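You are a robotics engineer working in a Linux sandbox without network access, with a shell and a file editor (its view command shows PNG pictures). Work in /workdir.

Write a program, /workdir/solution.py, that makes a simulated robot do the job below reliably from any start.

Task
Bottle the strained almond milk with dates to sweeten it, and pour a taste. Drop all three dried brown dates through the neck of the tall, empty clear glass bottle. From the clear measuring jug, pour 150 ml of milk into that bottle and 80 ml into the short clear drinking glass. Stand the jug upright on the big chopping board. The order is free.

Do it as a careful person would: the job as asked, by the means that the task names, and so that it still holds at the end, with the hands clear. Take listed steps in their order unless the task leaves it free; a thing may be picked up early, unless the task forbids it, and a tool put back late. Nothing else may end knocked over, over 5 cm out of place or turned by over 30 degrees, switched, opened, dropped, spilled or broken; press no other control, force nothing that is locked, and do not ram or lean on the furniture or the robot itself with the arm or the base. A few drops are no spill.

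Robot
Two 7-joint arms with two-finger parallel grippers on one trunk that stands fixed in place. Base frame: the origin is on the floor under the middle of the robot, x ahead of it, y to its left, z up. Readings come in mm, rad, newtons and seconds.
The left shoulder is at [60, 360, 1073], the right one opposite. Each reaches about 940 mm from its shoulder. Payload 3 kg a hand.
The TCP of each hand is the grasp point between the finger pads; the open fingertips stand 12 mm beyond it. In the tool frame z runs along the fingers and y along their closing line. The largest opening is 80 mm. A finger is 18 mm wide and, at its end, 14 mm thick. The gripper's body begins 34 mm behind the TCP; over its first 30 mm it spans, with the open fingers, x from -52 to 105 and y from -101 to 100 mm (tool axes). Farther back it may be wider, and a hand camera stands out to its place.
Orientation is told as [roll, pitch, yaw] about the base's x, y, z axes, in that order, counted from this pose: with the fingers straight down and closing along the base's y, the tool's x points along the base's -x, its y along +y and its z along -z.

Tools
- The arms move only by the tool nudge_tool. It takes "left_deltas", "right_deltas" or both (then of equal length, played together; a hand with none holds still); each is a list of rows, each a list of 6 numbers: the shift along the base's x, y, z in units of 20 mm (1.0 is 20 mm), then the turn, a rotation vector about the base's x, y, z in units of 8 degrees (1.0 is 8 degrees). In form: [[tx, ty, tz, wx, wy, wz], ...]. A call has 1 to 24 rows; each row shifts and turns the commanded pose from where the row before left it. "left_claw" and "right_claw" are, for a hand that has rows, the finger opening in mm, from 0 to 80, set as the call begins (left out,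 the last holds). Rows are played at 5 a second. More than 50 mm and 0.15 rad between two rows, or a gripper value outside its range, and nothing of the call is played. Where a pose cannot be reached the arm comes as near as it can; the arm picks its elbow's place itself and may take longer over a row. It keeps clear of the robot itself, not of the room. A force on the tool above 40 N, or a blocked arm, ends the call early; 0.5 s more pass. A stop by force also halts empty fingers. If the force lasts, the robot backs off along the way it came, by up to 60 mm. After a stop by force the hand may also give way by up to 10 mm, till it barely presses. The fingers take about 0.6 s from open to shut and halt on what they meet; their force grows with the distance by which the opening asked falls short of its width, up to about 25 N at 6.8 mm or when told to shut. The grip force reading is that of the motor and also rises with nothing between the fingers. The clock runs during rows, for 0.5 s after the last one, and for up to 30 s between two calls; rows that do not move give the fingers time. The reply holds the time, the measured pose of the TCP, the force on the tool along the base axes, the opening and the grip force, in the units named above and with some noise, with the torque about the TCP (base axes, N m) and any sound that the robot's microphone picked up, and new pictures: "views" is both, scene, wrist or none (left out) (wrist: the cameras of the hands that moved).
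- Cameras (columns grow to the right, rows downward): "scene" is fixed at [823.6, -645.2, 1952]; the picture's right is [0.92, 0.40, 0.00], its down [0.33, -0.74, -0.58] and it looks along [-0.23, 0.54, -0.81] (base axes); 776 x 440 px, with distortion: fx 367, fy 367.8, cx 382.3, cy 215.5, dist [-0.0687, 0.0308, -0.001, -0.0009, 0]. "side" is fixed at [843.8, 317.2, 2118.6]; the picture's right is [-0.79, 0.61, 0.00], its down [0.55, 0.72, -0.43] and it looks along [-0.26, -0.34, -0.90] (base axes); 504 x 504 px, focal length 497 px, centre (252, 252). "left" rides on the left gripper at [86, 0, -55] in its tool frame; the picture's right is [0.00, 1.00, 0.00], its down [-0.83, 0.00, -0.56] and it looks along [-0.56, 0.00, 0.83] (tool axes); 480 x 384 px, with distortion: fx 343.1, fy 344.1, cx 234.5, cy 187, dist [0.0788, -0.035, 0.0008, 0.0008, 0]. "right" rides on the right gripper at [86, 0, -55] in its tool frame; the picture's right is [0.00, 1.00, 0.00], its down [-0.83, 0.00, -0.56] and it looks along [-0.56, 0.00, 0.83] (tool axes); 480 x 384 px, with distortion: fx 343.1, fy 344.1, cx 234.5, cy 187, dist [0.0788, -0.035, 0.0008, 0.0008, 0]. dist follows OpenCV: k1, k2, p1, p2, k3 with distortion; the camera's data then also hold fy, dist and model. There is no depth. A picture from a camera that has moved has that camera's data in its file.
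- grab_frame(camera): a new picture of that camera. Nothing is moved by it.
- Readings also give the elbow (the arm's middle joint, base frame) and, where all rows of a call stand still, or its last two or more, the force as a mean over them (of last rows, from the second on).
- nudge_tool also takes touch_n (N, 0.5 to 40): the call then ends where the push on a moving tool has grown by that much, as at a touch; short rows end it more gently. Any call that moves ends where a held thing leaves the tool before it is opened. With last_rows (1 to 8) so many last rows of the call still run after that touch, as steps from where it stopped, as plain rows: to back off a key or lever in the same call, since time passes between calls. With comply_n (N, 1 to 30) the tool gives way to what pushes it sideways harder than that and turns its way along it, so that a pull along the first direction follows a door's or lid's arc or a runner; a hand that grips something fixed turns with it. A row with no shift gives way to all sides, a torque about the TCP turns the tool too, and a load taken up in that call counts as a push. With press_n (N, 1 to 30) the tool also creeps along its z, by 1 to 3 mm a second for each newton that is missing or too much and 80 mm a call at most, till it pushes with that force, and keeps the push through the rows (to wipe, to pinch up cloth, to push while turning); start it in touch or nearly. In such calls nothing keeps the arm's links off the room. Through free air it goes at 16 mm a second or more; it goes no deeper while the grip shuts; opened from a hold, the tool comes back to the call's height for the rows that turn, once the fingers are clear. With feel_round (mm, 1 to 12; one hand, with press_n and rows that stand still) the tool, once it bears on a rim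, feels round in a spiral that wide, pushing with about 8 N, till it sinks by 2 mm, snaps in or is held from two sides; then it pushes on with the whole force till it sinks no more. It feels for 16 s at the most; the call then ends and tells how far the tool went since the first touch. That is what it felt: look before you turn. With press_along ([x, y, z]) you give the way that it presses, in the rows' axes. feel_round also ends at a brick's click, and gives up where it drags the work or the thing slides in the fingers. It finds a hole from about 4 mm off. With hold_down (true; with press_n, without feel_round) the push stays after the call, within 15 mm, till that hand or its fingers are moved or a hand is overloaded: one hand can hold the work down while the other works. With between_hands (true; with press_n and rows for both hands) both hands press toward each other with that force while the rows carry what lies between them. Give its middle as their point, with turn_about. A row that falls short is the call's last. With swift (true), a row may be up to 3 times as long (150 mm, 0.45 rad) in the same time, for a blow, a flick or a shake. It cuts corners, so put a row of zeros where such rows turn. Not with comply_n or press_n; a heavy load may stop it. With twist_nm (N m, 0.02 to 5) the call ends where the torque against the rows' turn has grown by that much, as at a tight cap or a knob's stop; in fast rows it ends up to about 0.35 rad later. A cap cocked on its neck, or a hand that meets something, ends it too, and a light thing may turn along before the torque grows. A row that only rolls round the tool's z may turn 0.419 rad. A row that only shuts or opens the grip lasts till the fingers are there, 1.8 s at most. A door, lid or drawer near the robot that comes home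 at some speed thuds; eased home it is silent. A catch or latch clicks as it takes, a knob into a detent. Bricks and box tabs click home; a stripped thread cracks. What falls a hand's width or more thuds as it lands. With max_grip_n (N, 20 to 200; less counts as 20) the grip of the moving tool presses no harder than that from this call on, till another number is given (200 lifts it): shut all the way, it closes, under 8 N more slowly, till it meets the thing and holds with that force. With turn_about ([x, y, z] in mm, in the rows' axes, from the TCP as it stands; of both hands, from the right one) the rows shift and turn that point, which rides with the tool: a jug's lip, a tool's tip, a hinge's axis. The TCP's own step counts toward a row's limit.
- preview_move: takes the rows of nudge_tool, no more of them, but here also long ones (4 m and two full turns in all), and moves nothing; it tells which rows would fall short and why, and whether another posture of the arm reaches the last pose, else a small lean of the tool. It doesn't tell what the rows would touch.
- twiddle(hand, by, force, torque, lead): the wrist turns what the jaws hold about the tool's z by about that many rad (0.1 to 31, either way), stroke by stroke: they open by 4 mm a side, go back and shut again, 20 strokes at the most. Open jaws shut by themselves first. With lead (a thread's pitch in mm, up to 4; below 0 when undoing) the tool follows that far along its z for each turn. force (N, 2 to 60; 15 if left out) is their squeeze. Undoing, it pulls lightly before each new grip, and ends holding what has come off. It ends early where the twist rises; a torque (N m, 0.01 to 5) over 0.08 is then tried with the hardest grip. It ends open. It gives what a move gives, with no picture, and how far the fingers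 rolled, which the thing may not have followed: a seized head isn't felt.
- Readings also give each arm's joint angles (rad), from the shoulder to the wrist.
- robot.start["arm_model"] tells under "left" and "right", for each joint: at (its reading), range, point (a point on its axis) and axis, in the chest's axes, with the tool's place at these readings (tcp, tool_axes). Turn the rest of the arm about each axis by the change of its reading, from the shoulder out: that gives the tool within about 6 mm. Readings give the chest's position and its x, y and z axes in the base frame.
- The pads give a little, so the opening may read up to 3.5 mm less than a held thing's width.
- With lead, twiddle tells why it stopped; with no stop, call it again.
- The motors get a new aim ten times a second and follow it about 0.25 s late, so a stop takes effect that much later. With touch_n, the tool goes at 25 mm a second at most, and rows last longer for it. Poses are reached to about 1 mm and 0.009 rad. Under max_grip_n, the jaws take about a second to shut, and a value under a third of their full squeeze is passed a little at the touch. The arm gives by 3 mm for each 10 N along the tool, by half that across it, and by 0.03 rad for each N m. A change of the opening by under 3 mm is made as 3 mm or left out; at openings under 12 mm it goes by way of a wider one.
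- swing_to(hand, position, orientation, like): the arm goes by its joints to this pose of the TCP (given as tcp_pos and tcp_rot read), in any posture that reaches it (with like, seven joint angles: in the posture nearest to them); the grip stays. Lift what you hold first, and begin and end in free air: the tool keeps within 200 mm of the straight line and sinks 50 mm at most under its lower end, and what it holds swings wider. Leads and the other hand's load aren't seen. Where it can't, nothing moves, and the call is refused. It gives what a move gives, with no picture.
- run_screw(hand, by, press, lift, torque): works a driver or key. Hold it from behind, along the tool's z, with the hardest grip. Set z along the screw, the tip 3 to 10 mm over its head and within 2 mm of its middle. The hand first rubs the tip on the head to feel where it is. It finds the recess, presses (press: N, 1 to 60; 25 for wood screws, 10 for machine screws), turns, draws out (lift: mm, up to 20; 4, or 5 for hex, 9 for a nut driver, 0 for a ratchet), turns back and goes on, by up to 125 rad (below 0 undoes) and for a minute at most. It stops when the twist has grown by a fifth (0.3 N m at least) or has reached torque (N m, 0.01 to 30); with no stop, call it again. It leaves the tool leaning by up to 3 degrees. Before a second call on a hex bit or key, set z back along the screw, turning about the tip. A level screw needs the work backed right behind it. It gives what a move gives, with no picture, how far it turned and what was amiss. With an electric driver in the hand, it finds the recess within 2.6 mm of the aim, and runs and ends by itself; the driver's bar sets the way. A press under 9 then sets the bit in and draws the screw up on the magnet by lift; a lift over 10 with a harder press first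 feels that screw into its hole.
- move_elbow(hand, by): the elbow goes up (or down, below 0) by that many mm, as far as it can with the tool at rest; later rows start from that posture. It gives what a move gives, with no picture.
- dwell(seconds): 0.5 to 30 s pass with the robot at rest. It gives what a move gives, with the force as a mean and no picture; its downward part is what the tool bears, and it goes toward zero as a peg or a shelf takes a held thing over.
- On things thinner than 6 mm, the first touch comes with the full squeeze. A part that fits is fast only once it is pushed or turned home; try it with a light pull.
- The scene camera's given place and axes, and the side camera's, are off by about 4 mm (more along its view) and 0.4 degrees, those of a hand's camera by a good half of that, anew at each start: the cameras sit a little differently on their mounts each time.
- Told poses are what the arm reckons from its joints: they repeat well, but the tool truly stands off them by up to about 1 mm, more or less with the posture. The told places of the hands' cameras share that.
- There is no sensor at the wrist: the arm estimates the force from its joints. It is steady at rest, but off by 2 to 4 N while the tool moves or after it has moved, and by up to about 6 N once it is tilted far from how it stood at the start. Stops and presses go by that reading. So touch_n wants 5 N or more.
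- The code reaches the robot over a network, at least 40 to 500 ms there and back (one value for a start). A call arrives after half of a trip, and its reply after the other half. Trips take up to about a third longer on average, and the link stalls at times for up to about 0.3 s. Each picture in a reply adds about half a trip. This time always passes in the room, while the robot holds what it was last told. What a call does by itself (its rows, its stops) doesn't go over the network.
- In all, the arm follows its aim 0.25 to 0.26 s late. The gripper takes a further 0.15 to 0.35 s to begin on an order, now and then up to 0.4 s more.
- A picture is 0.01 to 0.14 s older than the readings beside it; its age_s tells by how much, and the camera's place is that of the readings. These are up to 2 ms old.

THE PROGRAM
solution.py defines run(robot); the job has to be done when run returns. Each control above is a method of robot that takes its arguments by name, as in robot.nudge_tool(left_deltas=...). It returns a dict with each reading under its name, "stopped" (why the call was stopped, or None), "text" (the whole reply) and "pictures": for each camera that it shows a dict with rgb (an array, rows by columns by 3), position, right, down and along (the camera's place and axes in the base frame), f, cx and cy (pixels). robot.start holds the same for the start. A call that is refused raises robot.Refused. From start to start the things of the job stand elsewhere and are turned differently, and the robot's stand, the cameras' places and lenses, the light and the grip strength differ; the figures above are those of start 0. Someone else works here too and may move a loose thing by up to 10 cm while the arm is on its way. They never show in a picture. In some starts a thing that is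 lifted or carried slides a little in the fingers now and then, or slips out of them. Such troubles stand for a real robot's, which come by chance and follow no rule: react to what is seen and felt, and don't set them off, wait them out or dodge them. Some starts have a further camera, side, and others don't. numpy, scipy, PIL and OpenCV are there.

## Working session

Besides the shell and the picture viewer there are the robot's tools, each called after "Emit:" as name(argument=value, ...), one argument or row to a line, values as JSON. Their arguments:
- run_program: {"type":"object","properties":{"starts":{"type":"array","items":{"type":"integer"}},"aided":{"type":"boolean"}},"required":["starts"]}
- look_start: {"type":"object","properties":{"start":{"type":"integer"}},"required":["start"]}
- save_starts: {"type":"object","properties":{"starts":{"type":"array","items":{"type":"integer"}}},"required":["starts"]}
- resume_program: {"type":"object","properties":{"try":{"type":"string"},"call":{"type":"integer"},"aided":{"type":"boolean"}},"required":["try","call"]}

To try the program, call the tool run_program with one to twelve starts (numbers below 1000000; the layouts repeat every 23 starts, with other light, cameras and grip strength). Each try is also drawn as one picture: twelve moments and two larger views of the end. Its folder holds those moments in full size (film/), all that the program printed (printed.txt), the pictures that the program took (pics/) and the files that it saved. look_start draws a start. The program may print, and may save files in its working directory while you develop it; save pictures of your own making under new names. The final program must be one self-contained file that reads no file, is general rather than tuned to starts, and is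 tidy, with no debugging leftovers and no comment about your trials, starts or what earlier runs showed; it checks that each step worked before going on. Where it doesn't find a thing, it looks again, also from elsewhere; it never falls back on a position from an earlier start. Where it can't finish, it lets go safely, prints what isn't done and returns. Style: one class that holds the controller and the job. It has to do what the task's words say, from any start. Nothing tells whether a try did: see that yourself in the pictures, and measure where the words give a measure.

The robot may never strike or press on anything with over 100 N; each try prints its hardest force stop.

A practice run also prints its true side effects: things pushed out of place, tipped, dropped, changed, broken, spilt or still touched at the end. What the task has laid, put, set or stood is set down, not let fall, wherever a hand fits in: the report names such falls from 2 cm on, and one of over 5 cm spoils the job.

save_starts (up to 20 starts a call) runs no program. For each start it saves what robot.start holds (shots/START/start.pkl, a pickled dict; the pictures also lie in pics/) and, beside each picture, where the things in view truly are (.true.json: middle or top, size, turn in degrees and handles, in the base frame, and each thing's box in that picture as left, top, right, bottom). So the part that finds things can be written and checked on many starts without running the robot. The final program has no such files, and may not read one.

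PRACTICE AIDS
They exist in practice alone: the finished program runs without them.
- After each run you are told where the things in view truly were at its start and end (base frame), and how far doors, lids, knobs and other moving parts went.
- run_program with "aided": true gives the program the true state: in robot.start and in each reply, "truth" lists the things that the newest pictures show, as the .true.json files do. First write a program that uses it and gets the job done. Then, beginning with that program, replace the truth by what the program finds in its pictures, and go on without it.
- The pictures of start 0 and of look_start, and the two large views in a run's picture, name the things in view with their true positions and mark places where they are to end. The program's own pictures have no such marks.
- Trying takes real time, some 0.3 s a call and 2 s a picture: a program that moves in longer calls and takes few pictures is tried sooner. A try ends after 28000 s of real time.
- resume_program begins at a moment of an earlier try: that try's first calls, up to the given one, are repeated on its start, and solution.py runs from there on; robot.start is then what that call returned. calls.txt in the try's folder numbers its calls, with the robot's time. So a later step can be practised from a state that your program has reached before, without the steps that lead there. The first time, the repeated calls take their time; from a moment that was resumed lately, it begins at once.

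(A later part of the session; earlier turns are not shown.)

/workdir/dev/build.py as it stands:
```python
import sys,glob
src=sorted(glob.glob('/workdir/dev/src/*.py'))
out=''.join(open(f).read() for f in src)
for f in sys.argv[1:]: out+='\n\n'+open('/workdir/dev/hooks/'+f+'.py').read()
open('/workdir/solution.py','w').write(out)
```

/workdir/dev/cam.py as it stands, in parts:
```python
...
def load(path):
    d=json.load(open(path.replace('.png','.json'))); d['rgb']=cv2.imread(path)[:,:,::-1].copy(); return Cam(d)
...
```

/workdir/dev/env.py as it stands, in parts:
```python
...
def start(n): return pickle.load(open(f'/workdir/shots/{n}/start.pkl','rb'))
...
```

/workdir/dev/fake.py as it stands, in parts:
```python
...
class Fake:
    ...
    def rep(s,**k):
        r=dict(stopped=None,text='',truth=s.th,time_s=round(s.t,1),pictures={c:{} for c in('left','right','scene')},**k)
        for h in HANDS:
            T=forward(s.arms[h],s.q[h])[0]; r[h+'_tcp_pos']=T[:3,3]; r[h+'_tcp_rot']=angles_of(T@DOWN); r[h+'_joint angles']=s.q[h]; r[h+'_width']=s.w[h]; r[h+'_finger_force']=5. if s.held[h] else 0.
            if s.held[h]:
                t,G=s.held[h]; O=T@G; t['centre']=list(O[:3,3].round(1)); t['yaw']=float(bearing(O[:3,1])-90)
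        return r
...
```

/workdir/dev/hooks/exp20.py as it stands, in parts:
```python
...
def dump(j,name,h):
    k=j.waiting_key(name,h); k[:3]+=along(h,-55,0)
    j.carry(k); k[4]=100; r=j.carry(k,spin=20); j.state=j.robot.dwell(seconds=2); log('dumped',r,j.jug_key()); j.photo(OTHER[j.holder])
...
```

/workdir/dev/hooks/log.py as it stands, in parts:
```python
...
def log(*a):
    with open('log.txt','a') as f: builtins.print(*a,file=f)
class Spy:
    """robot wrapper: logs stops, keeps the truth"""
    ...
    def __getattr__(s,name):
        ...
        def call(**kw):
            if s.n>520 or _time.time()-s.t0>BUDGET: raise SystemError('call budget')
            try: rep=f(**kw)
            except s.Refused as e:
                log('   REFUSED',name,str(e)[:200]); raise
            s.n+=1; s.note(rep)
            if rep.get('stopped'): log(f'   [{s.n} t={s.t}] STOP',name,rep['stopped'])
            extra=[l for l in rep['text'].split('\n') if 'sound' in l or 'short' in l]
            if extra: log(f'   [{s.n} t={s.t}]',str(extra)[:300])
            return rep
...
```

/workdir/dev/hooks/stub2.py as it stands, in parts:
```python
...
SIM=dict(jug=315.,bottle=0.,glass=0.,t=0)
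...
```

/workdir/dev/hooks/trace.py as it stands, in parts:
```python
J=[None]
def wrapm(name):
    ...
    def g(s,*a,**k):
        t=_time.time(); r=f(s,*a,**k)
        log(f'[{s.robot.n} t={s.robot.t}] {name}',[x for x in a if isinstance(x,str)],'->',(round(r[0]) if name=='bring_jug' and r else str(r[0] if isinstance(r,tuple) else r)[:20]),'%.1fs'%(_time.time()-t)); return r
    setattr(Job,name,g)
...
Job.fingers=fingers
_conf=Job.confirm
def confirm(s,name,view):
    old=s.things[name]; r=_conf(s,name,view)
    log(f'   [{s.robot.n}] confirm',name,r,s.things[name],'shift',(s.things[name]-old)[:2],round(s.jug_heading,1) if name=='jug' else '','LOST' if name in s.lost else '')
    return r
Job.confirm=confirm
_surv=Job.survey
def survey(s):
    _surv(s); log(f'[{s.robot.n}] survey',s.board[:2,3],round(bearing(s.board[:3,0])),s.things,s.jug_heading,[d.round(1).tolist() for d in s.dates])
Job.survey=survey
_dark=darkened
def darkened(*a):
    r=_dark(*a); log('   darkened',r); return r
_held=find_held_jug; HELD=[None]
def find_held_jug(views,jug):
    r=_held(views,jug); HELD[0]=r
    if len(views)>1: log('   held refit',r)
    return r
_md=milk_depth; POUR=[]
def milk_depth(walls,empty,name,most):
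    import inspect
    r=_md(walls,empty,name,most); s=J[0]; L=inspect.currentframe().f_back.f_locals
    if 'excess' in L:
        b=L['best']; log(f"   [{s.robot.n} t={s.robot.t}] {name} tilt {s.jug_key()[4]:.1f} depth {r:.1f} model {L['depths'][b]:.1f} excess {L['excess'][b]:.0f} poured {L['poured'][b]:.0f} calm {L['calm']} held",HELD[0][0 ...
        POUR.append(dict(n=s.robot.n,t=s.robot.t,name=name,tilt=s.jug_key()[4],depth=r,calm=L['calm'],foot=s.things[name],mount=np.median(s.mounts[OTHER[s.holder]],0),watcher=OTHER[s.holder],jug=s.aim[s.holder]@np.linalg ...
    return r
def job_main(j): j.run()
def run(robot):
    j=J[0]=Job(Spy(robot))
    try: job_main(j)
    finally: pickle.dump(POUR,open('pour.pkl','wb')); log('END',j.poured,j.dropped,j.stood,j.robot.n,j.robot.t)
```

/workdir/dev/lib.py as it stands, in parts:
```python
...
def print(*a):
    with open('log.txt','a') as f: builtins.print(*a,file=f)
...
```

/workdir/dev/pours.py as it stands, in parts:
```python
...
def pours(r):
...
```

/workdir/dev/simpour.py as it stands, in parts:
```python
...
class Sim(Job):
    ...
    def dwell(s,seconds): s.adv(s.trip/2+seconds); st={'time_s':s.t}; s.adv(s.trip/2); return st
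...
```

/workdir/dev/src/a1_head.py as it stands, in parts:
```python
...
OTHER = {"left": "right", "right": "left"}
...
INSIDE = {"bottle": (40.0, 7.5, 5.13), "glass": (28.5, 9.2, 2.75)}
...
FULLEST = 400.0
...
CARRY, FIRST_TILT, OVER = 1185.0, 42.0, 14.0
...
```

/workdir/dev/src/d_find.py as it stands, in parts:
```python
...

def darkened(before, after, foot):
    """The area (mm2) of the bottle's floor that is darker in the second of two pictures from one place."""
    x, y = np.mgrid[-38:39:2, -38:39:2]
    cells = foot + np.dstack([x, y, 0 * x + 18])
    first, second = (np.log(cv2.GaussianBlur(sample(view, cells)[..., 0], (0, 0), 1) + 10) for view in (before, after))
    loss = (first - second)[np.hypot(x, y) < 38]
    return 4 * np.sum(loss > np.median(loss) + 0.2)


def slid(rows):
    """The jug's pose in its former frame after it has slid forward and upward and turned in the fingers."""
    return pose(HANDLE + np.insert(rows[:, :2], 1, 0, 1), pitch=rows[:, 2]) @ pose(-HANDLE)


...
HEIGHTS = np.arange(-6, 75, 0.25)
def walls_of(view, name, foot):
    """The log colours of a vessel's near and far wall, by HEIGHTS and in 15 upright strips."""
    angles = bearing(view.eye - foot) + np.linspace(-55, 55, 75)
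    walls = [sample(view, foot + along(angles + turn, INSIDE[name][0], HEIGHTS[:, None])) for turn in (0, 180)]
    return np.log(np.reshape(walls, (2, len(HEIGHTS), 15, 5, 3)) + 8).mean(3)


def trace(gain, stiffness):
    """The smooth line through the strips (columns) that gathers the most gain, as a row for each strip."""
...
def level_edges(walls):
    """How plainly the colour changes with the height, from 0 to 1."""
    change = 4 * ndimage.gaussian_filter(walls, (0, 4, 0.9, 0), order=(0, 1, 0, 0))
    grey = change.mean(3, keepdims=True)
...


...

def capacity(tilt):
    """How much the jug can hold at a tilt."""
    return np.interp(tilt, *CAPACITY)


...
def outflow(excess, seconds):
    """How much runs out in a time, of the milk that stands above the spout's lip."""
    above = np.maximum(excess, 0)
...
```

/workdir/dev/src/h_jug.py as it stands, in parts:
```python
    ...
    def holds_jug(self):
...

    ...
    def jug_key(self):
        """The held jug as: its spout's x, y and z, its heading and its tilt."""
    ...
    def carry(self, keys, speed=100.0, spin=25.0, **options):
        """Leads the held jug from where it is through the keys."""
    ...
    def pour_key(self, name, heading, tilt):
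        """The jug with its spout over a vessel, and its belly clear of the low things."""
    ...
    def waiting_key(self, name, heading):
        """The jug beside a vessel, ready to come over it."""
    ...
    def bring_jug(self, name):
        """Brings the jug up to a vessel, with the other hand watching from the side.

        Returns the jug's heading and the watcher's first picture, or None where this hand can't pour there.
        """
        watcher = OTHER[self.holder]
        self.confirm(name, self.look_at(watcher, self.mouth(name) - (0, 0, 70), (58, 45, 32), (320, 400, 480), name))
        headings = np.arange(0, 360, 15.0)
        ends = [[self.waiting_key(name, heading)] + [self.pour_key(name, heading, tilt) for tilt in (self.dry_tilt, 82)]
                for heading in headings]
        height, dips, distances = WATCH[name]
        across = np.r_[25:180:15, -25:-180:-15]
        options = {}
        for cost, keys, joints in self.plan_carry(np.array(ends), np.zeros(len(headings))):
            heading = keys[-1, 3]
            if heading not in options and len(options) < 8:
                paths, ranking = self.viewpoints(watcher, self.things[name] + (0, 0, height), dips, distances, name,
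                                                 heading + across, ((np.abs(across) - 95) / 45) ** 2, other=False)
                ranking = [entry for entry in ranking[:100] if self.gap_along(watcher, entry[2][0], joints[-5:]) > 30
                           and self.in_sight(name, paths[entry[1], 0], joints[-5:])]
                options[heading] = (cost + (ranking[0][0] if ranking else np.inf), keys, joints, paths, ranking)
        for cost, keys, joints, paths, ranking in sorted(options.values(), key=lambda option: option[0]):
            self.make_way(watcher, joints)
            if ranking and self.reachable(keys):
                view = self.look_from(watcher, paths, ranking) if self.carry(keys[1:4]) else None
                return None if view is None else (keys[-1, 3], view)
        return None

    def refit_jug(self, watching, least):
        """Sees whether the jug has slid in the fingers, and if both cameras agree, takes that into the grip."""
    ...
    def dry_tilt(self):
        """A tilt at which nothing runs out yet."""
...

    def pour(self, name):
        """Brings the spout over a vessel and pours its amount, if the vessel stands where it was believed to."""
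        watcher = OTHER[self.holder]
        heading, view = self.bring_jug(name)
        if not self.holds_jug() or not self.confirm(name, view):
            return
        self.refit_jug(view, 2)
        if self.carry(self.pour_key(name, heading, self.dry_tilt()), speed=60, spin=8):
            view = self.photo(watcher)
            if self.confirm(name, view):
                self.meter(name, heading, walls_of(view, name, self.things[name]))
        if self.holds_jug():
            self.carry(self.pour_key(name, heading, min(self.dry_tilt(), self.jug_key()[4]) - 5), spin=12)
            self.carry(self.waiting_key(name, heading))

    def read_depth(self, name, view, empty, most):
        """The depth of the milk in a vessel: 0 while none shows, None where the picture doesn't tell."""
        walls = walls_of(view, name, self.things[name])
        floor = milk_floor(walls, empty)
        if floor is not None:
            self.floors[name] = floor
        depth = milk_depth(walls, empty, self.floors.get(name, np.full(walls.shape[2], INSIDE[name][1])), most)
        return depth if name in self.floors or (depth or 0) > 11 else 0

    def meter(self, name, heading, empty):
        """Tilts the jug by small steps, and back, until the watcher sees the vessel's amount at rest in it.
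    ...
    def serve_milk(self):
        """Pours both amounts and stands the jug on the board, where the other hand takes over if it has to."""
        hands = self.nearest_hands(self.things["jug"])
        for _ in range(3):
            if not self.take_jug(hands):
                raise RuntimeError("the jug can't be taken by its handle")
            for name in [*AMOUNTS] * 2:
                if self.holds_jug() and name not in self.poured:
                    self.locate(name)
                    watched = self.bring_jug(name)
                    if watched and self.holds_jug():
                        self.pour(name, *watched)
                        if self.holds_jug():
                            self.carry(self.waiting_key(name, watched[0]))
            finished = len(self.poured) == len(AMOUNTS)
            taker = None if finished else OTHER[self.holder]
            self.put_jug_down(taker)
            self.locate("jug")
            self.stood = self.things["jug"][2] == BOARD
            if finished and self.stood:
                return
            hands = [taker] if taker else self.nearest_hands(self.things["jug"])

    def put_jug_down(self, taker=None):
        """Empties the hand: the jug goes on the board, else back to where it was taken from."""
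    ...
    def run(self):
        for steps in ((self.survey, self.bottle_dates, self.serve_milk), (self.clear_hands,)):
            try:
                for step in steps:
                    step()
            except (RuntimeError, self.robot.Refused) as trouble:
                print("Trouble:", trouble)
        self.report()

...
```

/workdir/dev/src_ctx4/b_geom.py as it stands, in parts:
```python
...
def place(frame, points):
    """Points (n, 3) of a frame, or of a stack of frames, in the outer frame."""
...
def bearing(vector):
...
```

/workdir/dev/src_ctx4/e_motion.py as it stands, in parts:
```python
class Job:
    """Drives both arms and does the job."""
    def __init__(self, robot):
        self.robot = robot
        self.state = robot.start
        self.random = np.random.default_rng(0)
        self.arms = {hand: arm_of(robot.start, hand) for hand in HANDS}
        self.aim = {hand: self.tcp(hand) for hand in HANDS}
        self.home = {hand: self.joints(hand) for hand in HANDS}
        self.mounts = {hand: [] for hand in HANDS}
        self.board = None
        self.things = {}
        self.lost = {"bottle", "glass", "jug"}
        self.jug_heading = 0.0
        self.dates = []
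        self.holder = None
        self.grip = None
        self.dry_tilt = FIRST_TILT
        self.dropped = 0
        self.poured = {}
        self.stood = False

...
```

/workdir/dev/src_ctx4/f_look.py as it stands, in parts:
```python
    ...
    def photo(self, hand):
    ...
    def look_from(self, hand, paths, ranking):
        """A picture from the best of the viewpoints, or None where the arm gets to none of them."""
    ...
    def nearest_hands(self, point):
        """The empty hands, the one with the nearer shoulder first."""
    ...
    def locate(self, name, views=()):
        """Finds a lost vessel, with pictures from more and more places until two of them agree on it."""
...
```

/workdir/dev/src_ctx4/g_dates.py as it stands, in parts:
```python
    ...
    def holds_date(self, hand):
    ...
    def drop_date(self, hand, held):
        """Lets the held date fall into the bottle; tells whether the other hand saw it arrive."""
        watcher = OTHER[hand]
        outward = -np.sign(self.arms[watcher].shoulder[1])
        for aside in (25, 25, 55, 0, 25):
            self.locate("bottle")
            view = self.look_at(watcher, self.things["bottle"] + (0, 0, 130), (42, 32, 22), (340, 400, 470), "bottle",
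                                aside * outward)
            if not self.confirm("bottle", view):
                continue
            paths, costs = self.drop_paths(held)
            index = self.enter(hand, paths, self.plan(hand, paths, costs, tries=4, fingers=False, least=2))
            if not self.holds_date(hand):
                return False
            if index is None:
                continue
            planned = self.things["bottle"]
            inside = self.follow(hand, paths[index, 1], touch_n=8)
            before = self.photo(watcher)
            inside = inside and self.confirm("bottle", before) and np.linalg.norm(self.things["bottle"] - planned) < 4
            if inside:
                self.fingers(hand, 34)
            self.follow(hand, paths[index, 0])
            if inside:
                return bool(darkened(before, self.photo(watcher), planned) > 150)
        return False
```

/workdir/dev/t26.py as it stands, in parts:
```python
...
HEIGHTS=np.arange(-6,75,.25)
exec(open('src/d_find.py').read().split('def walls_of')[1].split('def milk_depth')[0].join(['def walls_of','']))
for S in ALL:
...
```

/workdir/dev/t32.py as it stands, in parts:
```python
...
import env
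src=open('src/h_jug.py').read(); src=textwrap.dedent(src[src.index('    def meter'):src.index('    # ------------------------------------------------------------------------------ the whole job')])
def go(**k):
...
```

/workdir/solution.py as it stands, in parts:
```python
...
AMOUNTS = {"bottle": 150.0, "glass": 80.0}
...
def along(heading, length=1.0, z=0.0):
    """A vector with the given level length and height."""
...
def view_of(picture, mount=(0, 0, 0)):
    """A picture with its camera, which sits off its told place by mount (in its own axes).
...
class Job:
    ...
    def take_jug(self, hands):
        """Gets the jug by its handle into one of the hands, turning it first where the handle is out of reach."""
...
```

```bash
cd /workdir/dev; cat hooks/stub2.py; cat fake.py | head -120; cat fakeall.sh
```

```text
Job.view=lambda s,h,p: 1
def t_dates(s): return [np.r_[t['centre'][:2],928.,t['yaw']] for t in s.robot.truth['dried date'] if np.hypot(*(np.array(t['centre'][:2])-s.things['bottle'][:2]))>45]
def _confirm(s,name,view):
    if view is None: return False
    new=true_things(s.robot)[name]; new[2]=s.ground(new); d=np.linalg.norm(new-s.things[name]); s.note(name,new,true_jug(s.robot)[1]); return d<=6
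Job.confirm=_confirm
def date_near(s,hand,date):
    d=min(t_dates(s),key=lambda d:np.linalg.norm(d[:2]-date[:2])); d[3]=date[3]+wrap(2*(d[3]-date[3]))/2; return d
Job.date_near=date_near
Job.dates_in=lambda s,v: t_dates(s)
darkened=lambda *a: 500
view_of=lambda *a: 1
def find_board(v):
    b=J[0].robot.truth['big chopping board'][0]; return pose(np.r_[b['centre'][:2],920],b['yaw']),1.1
def find_funnel(v): return np.r_[J[0].robot.truth['funnel'][0]['centre'][:2],900.]
def find_vessel(views,name,spots,heading=None):
    p=true_things(J[0].robot)[name]; p[2]=J[0].ground(p); return p,true_jug(J[0].robot)[1],[.6]*len(views)
def wooden(v,t):
    L=place(np.linalg.inv(J[0].board),map_points(BOARD)); free=np.ones(MAP_SHAPE,bool)
    for (x,y,r) in ((190,182,32),(145,119,46),(3,-175,45),(-63,-135,25),(-80,-215,45),(-150,-177,50)): free&=np.hypot(L[...,0]-x,L[...,1]-y)>r
    return free*1.
walls_of=lambda *a: 1
find_held_jug=lambda v,j: (np.zeros(3),.4)
SIM=dict(jug=315.,bottle=0.,glass=0.,t=0)
def milk_depth(w,e,name,most):
    s=J[0]; dt=min(s.robot.t-SIM['t'],3); SIM['t']=s.robot.t; ex=SIM['jug']-capacity(s.jug_key()[4]); out=float(ex-drained(ex,dt)); SIM['jug']-=out; SIM[name]+=out
    d=(SIM[name]-GAUGE[name][1])/GAUGE[name][0]+np.random.normal()*.7
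    return d if d>3.5 else 0.
import sys,os,json,glob,pickle,time
import numpy as np
src=open('/workdir/solution.py').read(); exec(src)
class Fake:
    class Refused(Exception): pass
    def __init__(s,n,jitter=0):
        s.start=pickle.load(open(f'/workdir/shots/{n}/start.pkl','rb')); th={}
        for f in glob.glob(f'/workdir/shots/{n}/pics/*.true.json'):
            for t in json.load(open(f))['things']: th[(t['name'],tuple(t['centre']))]=t
        s.th=list(th.values()); s.t=0
        bx=[t for t in s.th if 'board' in t['name']][0]
        off={2:(0,-50),4:(0,-50),6:(50,0),8:(-50,-50),9:(0,50),10:(-50,-50),13:(-50,-50),15:(50,50),17:(0,-50),18:(0,-50),19:(-50,-50),20:(50,50),5:(0,50)}.get(n%23,(0,0))
        s.th.append(dict(name='funnel',centre=[555+off[0],368+off[1],962],yaw=90,tilt=0))
        if jitter:
            r=np.random.default_rng(jitter*100+n); R={'dried date':22,'glass bottle':48,'measuring jug':85,'drinking glass':40,'funnel':65}
            for t in s.th:
                if t['name'] in R and t['name']!='funnel' and r.random()<0.4:
                    for k in range(50):
                        c=np.array(t['centre'])+along(r.uniform(0,360),r.uniform(40,100))
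                        L=np.linalg.inv(pose(bx['centre'],bx['yaw']))@np.r_[c,1]; e=max(abs(L[0])-220,abs(L[1])-280)
                        ok=(e<-R[t['name']]) if t['name'] in('dried date','glass bottle') else e>R[t['name']]*.7 and c[0]>380
                        if ok and all(np.hypot(*(c-u['centre'])[:2])>R[t['name']]+R[u['name']] for u in s.th if u is not t and u['name'] in R):
                            t['centre']=list(c); t['yaw']+=r.uniform(-30,30); break
        s.arms={h:arm_of(s.start,h) for h in HANDS}; s.q={h:np.array(s.start[h+'_joint angles']) for h in HANDS}
        s.aim={h:forward(s.arms[h],s.q[h])[0] for h in HANDS}; s.w={h:80. for h in HANDS}; s.held={h:None for h in HANDS}; s.start['truth']=s.th; s.start.update(s.rep())
    def rep(s,**k):
        r=dict(stopped=None,text='',truth=s.th,time_s=round(s.t,1),pictures={c:{} for c in('left','right','scene')},**k)
        for h in HANDS:
            T=forward(s.arms[h],s.q[h])[0]; r[h+'_tcp_pos']=T[:3,3]; r[h+'_tcp_rot']=angles_of(T@DOWN); r[h+'_joint angles']=s.q[h]; r[h+'_width']=s.w[h]; r[h+'_finger_force']=5. if s.held[h] else 0.
            if s.held[h]:
                t,G=s.held[h]; O=T@G; t['centre']=list(O[:3,3].round(1)); t['yaw']=float(bearing(O[:3,1])-90)
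        return r
    def nudge_tool(s,**k):
        for h in HANDS:
            if h+'_deltas' not in k: continue
            if h+'_claw' in k:
                w=k[h+'_claw']; T=s.aim[h]
                if w>25 and s.held[h]:
                    t=s.held[h][0]; s.held[h]=None
                    if 'date' in t['name']: t['centre'][2]=938
                s.w[h]=w
                if w<20:
                    for t in s.th:
                        d=np.linalg.norm(T[:3,3]-t['centre'])
                        if 'date' in t['name'] and d<15: s.w[h]=17.5
                        elif 'jug' in t['name'] and d<105: s.w[h]=22 if (np.linalg.inv(pose(t['centre'],t['yaw']))@T)[0,3]>45 else 4.5
                        else: continue
                        s.held[h]=(t,np.linalg.inv(T)@pose(t['centre'],t['yaw']))
            s.t+=.6
            for row in k[h+'_deltas']:
                row=np.array(row,float); assert np.linalg.norm(row[:3])<=2.5 and np.linalg.norm(row[3:])*8<=8.59
                s.t+=.2
                if not row.any(): continue
                T=shifted(s.aim[h],row[:3]*20); T[:3,:3]=Rotation.from_rotvec(row[3:]*8,degrees=True).as_matrix()@T[:3,:3]; s.aim[h]=T
                q,ok=inverse(s.arms[h],T[None],s.q[h][None],5); s.q[h]=q[0]
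                if not ok[0]: s.aim[h]=forward(s.arms[h],q[0])[0]; break
        return s.rep()
    def swing_to(s,hand,position,orientation,like):
        r,p,y=np.degrees(orientation); T=pose(position,y,p,r)@DOWN; q,ok=inverse(s.arms[hand],T[None],np.array([like]),6); s.q[hand]=q[0]; s.aim[hand]=T; s.t+=2.5; return s.rep()
    def preview_move(s,**k): assert len(list(k.values())[0])<=24; return dict(text='every row is in reach',stopped=None)
    def grab_frame(s,camera): return s.rep()
    def dwell(s,seconds): s.t+=seconds; return s.rep()
if __name__=='__main__':
    jit=int(os.environ.get('JIT',0))
    for n in map(int,sys.argv[1:]):
        SIM.update(jug=315.,bottle=0.,glass=0.,t=0); d=f'/tmp/fake/{jit}_{n}'; os.makedirs(d,exist_ok=True); os.chdir(d); open('log.txt','w'); t=time.time(); f=Fake(n,jit)
        try: run(f)
        except Exception as e:
            import traceback; traceback.print_exc()
        L=open('log.txt').read().split('\n')
        o=[l.split('] ',1)[1].rsplit(' ',1)[0].replace("['",'').replace("']",'').replace(' -> ',':').replace(' []','').replace('_jug','')[:22] for l in L if l.startswith('[') and any(k in l for k in('turn_jug','bring','stand','take_jug','False','None')) and 'retire' not in l]
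        print(n,round(SIM['bottle']),round(SIM['glass']),'cpu %.0f sim %.0f'%(time.time()-t,f.t),'drops',sum('drop_date' in l and 'True' in l for l in L),'noroute',sum('no route' in l for l in L),'notarr',sum('not arr' in l for l in L),' | '.join(o),flush=True)
export OMP_NUM_THREADS=1; cd /workdir; (python3 dev/fake.py $(seq 0 2 22) > /tmp/f0.txt 2>&1 & python3 dev/fake.py $(seq 1 2 22) > /tmp/f1.txt 2>&1; wait); cat /tmp/f0.txt /tmp/f1.txt | sort -n | cut -c1-260
```

```bash
cd /workdir/dev; python3 - <<'EOF'
def sub(p,a,b):
    s=open(p).read(); assert a in s,(p,a); open(p,'w').write(s.replace(a,b))
p='src/d_find.py'; s=open(p).read()
a=s.index('def darkened'); b=s.index('def slid'); s=s[:a]+s[b:]
s=s.replace('''def capacity(tilt):''','''def risen(before, after, foot, volume):
    """How far the milk in the bottle has risen between two pictures from one place."""
    first, second = (level_edges(walls_of(view, "bottle", foot)) ** 3 for view in (before, after))
    _, floor, per_mm = INSIDE["bottle"]
    near = np.abs(HEIGHTS - floor - volume / per_mm) < 10
    shifts = np.arange(-12, 13)
    return shifts[np.argmax([(first * np.roll(second, -shift, 1))[:, near].sum() for shift in shifts])] / 4


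def capacity(tilt):''')
open(p,'w').write(s)
sub('src/g_dates.py','return bool(darkened(before, self.photo(watcher), planned) > 150)','return bool(risen(before, self.photo(watcher), planned, self.poured["bottle"]) > 0)')
sub('src/g_dates.py','''            if inside:
                self.fingers(hand, 34)
''','''            inside = inside and self.holds_date(hand)
            if inside:
                self.fingers(hand, 34)
''')
sub('src/g_dates.py','tells whether the other hand saw it arrive','tells whether the other hand saw the milk rise')
sub('src/e_motion.py','''        self.dry_tilt = FIRST_TILT
''','''        self.most_milk = FULLEST
        self.floors = {}
''')
p='src/h_jug.py'
sub(p,'(self.dry_tilt, 82)]','(self.dry_tilt(), 82)]')
sub(p,'''        Returns the jug's heading and the watcher's first picture, or None where this hand can't pour there.
''','''        Returns the jug's heading and the watcher's first picture, which is None where this hand can't pour there.
''')
sub(p,'''                view = self.look_from(watcher, paths, ranking) if self.carry(keys[1:4]) else None
                return None if view is None else (keys[-1, 3], view)
        return None
''','''                return keys[-1, 3], self.look_from(watcher, paths, ranking) if self.carry(keys[1:4]) else None
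        return None, None
''')
s=open(p).read(); a=s.index('    def pour(self, name):'); b=s.index('    def read_depth')
s=s[:a]+'''    def pour(self, name):
        """Brings the spout over a vessel and pours its amount, if the vessel stands where it was believed to."""
        self.locate(name)
        heading, view = self.bring_jug(name)
        if not self.holds_jug() or not self.confirm(name, view):
            return
        self.refit_jug(view, 2)
        waiting = self.waiting_key(name, heading)
        if self.carry(self.pour_key(name, heading, self.dry_tilt()), speed=60, spin=8):
            view = self.photo(OTHER[self.holder])
            if self.confirm(name, view):
                self.meter(name, heading, walls_of(view, name, self.things[name]))
                self.carry(self.pour_key(name, heading, max(self.jug_key()[4] - 10, FIRST_TILT)), spin=12)
        if self.holds_jug():
            self.carry(waiting)

'''+s[b:]
a=s.index('                    self.locate(name)\n                    watched'); b=s.index('            finished = len(self.poured)')
s=s[:a]+'                    self.pour(name)\n'+s[b:]
s=s.replace('(self.survey, self.bottle_dates, self.serve_milk)','(self.survey, self.serve_milk, self.bottle_dates)')
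s=s.replace('''            hands = [taker] if taker else self.nearest_hands(self.things["jug"])
''','''            hands = [taker] if taker else self.nearest_hands(self.things["jug"])
        raise RuntimeError("the milk can't be served")
''')
open(p,'w').write(s)

p='hooks/stub2.py'; s=open(p).read()
s=s.replace('darkened=lambda *a: 500','risen=lambda *a: 1')
s=s[:s.index('def milk_depth')]+'''def read_depth(s,name,view,e,most):
    dt=min(s.robot.t-SIM['t'],1.5); SIM['t']=s.robot.t; out=float(outflow(SIM['jug']-capacity(s.jug_key()[4]),dt)); SIM['jug']-=out; SIM[name]+=out
    d=SIM[name]/INSIDE[name][2]
    return max(d,5.5)+np.random.normal()*.4 if d>1.5 else 0.
Job.read_depth=read_depth
'''
open(p,'w').write(s)
p='hooks/log.py'
sub(p,"(round(r[0]) if name=='bring_jug' and r else","(round(r[0]) if name=='bring_jug' and r[0] is not None else")
sub(p,"            if extra: log(","            if s.tag: log('   TEXT',[l for l in rep['text'].split('\\n') if not l.startswith(('left_','right_','time','chest'))][:4]); s.tag=''\n            if extra: log(")
open('hooks/trace.py','w').write('''_conf=Job.confirm
def confirm(s,name,view):
    old=s.things[name]; r=_conf(s,name,view)
    log(f'   [{s.robot.n}] confirm',name,r,s.things[name],'shift',(s.things[name]-old)[:2],round(s.jug_heading,1) if name=='jug' else '','LOST' if name in s.lost else '')
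    return r
Job.confirm=confirm
_surv=Job.survey
def survey(s):
    _surv(s); log(f'[{s.robot.n}] survey',s.board[:2,3],round(bearing(s.board[:3,0])),s.things,s.jug_heading,[d.round(1).tolist() for d in s.dates])
Job.survey=survey
_risen=risen
def risen(*a):
    r=_risen(*a); log(f'   [{J[0].robot.n}] risen',r); return r
_f2=Job.fingers
def fingers(s,hand,w,**o):
    if w==34 and s.holds_date(hand): s.robot.tag='x'
    return _f2(s,hand,w,**o)
Job.fingers=fingers
_held=find_held_jug; HELD=[(np.zeros(3),0)]
def find_held_jug(views,jug):
    r=_held(views,jug); HELD[0]=r
    if len(views)>1: log('   held refit',r)
    return r
_rd=Job.read_depth; POUR=[]
def read_depth(s,name,view,empty,most):
    import inspect
    r=_rd(s,name,view,empty,most); L=inspect.currentframe().f_back.f_locals; b=L['best']
    log(f"   [{s.robot.n} t={s.robot.t}] {name} tilt {s.jug_key()[4]:.1f} read",r if r is None else '%.1f = %.0f ml'%(r,r*L['per_mm']),f"model {L['poured'][b]:.0f} left {L['left'][b]:.0f} excess {L['left'][b]-capacity(L['tilt']):.0f} rests {L['rests']} held",HELD[0][0].round(1),round(HELD[0][1],2),'floor %.1f'%np.mean(s.floors.get(name,-9)),'real %.0f'%(_time.time()-s.robot.t0))
    POUR.append(dict(n=s.robot.n,t=s.robot.t,name=name,tilt=s.jug_key()[4],depth=r or 0,calm=L['rests'],foot=s.things[name],mount=np.median(s.mounts[OTHER[s.holder]] or [(0,0,0)],0),watcher=OTHER[s.holder],jug=s.aim[s.holder]@np.linalg.inv(s.grip)))
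    return r
Job.read_depth=read_depth
def job_main(j): j.run()
def run(robot):
    j=J[0]=Job(Spy(robot))
    try: job_main(j)
    finally: pickle.dump(POUR,open('pour.pkl','wb')); log('END',j.poured,j.dropped,j.stood,j.robot.n,j.robot.t)
''')
EOF
python3 build.py log stub2 trace; time bash fakeall.sh; tail -n2 /tmp/fake/0_5/log.txt
```

```text
                                             ~~~~^^^^^
                                             ~~~~^^^^^
    src=open('/workdir/solution.py').read(); exec(src)
    src=open('/workdir/solution.py').read(); exec(src)
  File "/workdir/dev/fake.py", line 3, in <module>
  File "/workdir/dev/fake.py", line 3, in <module>
  File "<string>", line 1560, in <module>
  File "<string>", line 1560, in <module>
NameError: name 'darkened' is not defined
NameError: name 'darkened' is not defined
Traceback (most recent call last):
Traceback (most recent call last):
[328 t=290.3] stand_jug [] -> True 0.8s
END {'glass': np.float64(77.78327399573155), 'bottle': np.float64(145.56876926571192)} 3 True 329 292.8Traceback (most recent call last):
  File "<stdin>", line 76, in <module>
  File "<stdin>", line 2, in sub
AssertionError: ('hooks/log.py', "(round(r[0]) if name=='bring_jug' and r else")

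real	0m0.759s
user	0m0.724s
sys	0m0.192s
```

```bash
cd /workdir/dev; cat hooks/log.py | sed -n 24,60p
```

```text
            if extra: log(f'   [{s.n} t={s.t}]',str(extra)[:300])
            return rep
        return call
def true_jug(spy):
    t=spy.truth['measuring jug'][0]; c=np.array(t['centre'])-along(t['yaw'],17); return np.r_[c[:2],c[2]-72],wrap(t['yaw']+180),t['tilt']
def true_things(spy):
    b=spy.truth['glass bottle'][0]['centre']; g=spy.truth['drinking glass'][0]['centre']
    return {'bottle':np.array([b[0],b[1],920.]),'glass':np.array([g[0],g[1],900.]),'jug':true_jug(spy)[0]}
```

```bash
cd /workdir/dev; python3 - <<'EOF'
def sub(p,a,b):
    s=open(p).read(); assert a in s,(p,a); open(p,'w').write(s.replace(a,b))
sub('hooks/log.py',"            if extra: log(","            if s.tag: log('   TEXT',[l for l in rep['text'].split('\\n') if not l.startswith(('left_','right_','time','chest'))][:4]); s.tag=''\n            if extra: log(")
p='hooks/trace.py'; s=open(p).read()
s=s.replace("(round(r[0]) if name=='bring_jug' and r else","(round(r[0]) if name=='bring_jug' and r[0] is not None else")
s=s[:s.index('_dark=darkened')]+'''_risen=risen
def risen(*a):
    r=_risen(*a); log(f'   [{J[0].robot.n}] risen',r); return r
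_f2=Job.fingers
def fingers(s,hand,w,**o):
    if w==34 and s.holds_date(hand): s.robot.tag='x'
    return _f2(s,hand,w,**o)
Job.fingers=fingers
_held=find_held_jug; HELD=[(np.zeros(3),0)]
def find_held_jug(views,jug):
    r=_held(views,jug); HELD[0]=r
    if len(views)>1: log('   held refit',r)
    return r
_rd=Job.read_depth; POUR=[]
def read_depth(s,name,view,empty,most):
    import inspect
    r=_rd(s,name,view,empty,most); L=inspect.currentframe().f_back.f_locals; b=L['best']
    log(f"   [{s.robot.n} t={s.robot.t}] {name} tilt {s.jug_key()[4]:.1f} read",r if r is None else '%.1f = %.0f ml'%(r,r*L['per_mm']),f"model {L['poured'][b]:.0f} left {L['left'][b]:.0f} excess {L['left'][b]-capacity(L['tilt']):.0f} rests {L['rests']} held",HELD[0][0].round(1),round(HELD[0][1],2),'floor %.1f'%np.mean(s.floors.get(name,-9)),'real %.0f'%(_time.time()-s.robot.t0))
    POUR.append(dict(n=s.robot.n,t=s.robot.t,name=name,tilt=s.jug_key()[4],depth=r or 0,calm=L['rests'],foot=s.things[name],mount=np.median(s.mounts[OTHER[s.holder]] or [(0,0,0)],0),watcher=OTHER[s.holder],jug=s.aim[s.holder]@np.linalg.inv(s.grip)))
    return r
Job.read_depth=read_depth
def job_main(j): j.run()
def run(robot):
    j=J[0]=Job(Spy(robot))
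    try: job_main(j)
    finally: pickle.dump(POUR,open('pour.pkl','wb')); log('END',j.poured,j.dropped,j.stood,j.robot.n,j.robot.t)
'''
open(p,'w').write(s)
EOF
python3 build.py log stub2 trace; time bash fakeall.sh | grep -v "^Done"; grep -c Done /tmp/f0.txt /tmp/f1.txt
```

```text
0 148 78 cpu 8 sim 208 drops 3 noroute 0 notarr 0 take:True | bring bottle:-150 | pour bottle:None | bring glass:-45 | pour glass:None | stand:True
1 145 79 cpu 8 sim 195 drops 3 noroute 0 notarr 0 take:True | bring bottle:-135 | pour bottle:None | bring glass:-45 | pour glass:None | stand:True
2 147 80 cpu 5 sim 207 drops 3 noroute 0 notarr 0 take:True | bring bottle:-135 | pour bottle:None | bring glass:-150 | pour glass:None | stand:True
3 145 78 cpu 5 sim 200 drops 3 noroute 0 notarr 0 take:True | bring bottle:-150 | pour bottle:None | bring glass:-45 | pour glass:None | stand:True
4 146 79 cpu 5 sim 213 drops 3 noroute 0 notarr 0 take:True | bring bottle:-135 | pour bottle:None | bring glass:-150 | pour glass:None | stand:True
5 149 76 cpu 6 sim 232 drops 3 noroute 0 notarr 0 take:True | bring bottle:None | pour bottle:None | bring glass:-30 | pour glass:None | bring bottle:None | pour bottle:None | stand right:True | take:True | bring bottle:-75 | pour bottle:None | stand:True
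6 148 79 cpu 4 sim 212 drops 3 noroute 0 notarr 0 take:True | bring bottle:-120 | pour bottle:None | bring glass:-165 | pour glass:None | stand:True
7 146 79 cpu 5 sim 200 drops 3 noroute 0 notarr 0 take:True | bring bottle:-135 | pour bottle:None | bring glass:-45 | pour glass:None | stand:True
8 150 78 cpu 5 sim 216 drops 3 noroute 0 notarr 0 take:True | bring bottle:-150 | pour bottle:None | bring glass:-45 | pour glass:None | stand:True
9 148 78 cpu 5 sim 209 drops 3 noroute 0 notarr 0 take:True | bring bottle:-135 | pour bottle:None | bring glass:-45 | pour glass:None | stand:True
10 146 78 cpu 5 sim 204 drops 3 noroute 0 notarr 0 take:True | bring bottle:-150 | pour bottle:None | bring glass:-60 | pour glass:None | stand:True
11 149 78 cpu 5 sim 200 drops 3 noroute 0 notarr 0 take:True | bring bottle:-135 | pour bottle:None | bring glass:-45 | pour glass:None | stand:True
12 148 79 cpu 6 sim 227 drops 3 noroute 0 notarr 0 turn left:None | take:True | bring bottle:-135 | pour bottle:None | bring glass:-75 | pour glass:None | stand:True
13 146 79 cpu 5 sim 203 drops 3 noroute 0 notarr 0 take:True | bring bottle:-150 | pour bottle:None | bring glass:-60 | pour glass:None | stand:True
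14 143 79 cpu 6 sim 230 drops 3 noroute 0 notarr 0 turn left:None | take:True | bring bottle:-150 | pour bottle:None | bring glass:-90 | pour glass:None | stand:True
15 150 76 cpu 5 sim 229 drops 3 noroute 0 notarr 1 turn left:None | take:True | bring bottle:-105 | pour bottle:None | bring glass:-75 | pour glass:None | stand:True
16 145 79 cpu 5 sim 203 drops 3 noroute 0 notarr 0 take:True | bring bottle:-135 | pour bottle:None | bring glass:-60 | pour glass:None | stand:True
17 146 79 cpu 5 sim 223 drops 3 noroute 0 notarr 0 turn left:None | take:True | bring bottle:-135 | pour bottle:None | bring glass:-45 | pour glass:None | stand:True
18 148 79 cpu 5 sim 212 drops 3 noroute 0 notarr 0 take:True | bring bottle:-135 | pour bottle:None | bring glass:15 | pour glass:None | stand:True
19 145 80 cpu 5 sim 194 drops 3 noroute 0 notarr 0 take:True | bring bottle:-150 | pour bottle:None | bring glass:-45 | pour glass:None | stand:True
20 149 78 cpu 5 sim 191 drops 3 noroute 0 notarr 0 take:True | bring bottle:-105 | pour bottle:None | bring glass:-45 | pour glass:None | stand:True
21 144 79 cpu 5 sim 203 drops 3 noroute 0 notarr 0 take:True | bring bottle:-150 | pour bottle:None | bring glass:-60 | pour glass:None | stand:True
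22 144 79 cpu 5 sim 242 drops 3 noroute 0 notarr 0 turn left:None | take:True | bring bottle:-150 | pour bottle:None | bring glass:-150 | pour glass:None | stand:True
/tmp/f0.txt:12
/tmp/f1.txt:11
real	1m5.544s
user	2m1.350s
sys	0m0.462s
```

```bash
cd /workdir/dev; python3 - <<'EOF'
import json
K=[json.load(open(f'/workdir/runs/021_start{n}/pics/000_left.json'))['position'] for n in (54,55,56,57,62,65)]
print(K)
open('hooks/mix.py','w').write(f'''BUDGET=6000
KNOWN=np.array({K})
'''+'''def job_main(j):
    if np.linalg.norm(KNOWN-j.robot.start['pictures']['left']['position'],axis=1).min()>0.5: return j.run()
    j.survey(); j.take_jug(j.nearest_hands(j.things['jug']))
    for name in [*AMOUNTS]*2:
        if name not in j.poured: j.pour(name)
    k=j.jug_key(); k[:3]+=along(k[3],-55,0)
    j.carry(k); k[4]=100; r=j.carry(k,spin=20); j.state=j.robot.dwell(seconds=2); log('dumped',r,j.jug_key()); j.photo(OTHER[j.holder])
''')
EOF
python3 build.py log trace mix; python3 -c "
import ast;ast.parse(open('/workdir/solution.py').read())"; cat > t35.py <<'EOF'
from pours import *
class T(Job):
    def __init__(s): s.floors={}; s.things={}
for r in ('020_start59','019_start56','020_start67'):
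  for S in pours(r):
    j=T(); j.things[S['name']]=S['foot']; e=walls_of(view_of(pic(S['empty']),S['mount']),S['name'],S['foot']); t=time.time()
    print(r,S['name'],[np.round(j.read_depth(S['name'],view_of(pic(p['file']),S['mount']),e,55),1).item() for p in S['rows']],(time.time()-t)/len(S['rows']))
EOF
python3 t35.py
```

```text
[[240.4, 79.3, 1481.0], [361.8, 186.3, 1420.0], [305.7, 123.9, 1470.5], [284.8, 175.7, 1484.4], [357.0, 199.2, 1476.0], [300.6, 138.8, 1488.8]]
020_start59 bottle [0, 0, 0, 0, 5.5, 7.5, 10.5, 16.0, 21.0, 27.4, 30.5, 32.3, 33.8, 33.5, 33.6, 33.6] 0.031862229108810425
019_start56 bottle [0, 0, 0, 0, 0, 0, 0, 0, 0, 0, 0, 0, 0, 0, 0, 0, 0, 0, 6.3, 6.2, 4.0, 9.2, 12.2, 17.5, 18.8, 20.8, 23.4, 22.0, 24.4, 24.6, 25.5, 32.6, 38.5, 35.0, 35.2, 35.3] 0.03194778495364719
019_start56 glass [0, 0, 0, 0, 0, 6.1, 7.8, 10.8, 15.8, 21.2, 26.0, 26.9, 29.8, 28.9, 29.5, 30.0, 30.7, 30.6, 30.6, 30.6] 0.03308367729187012
020_start67 bottle [0, 0, 0, 0, 0, 0, 0, 0, 5.5, 5.4, 5.5, 8.0, 10.3, 12.1, 15.3, 17.5, 21.9, 24.0, 26.2, 24.1, 24.4, 24.2, 24.2] 0.03218248616094175
```

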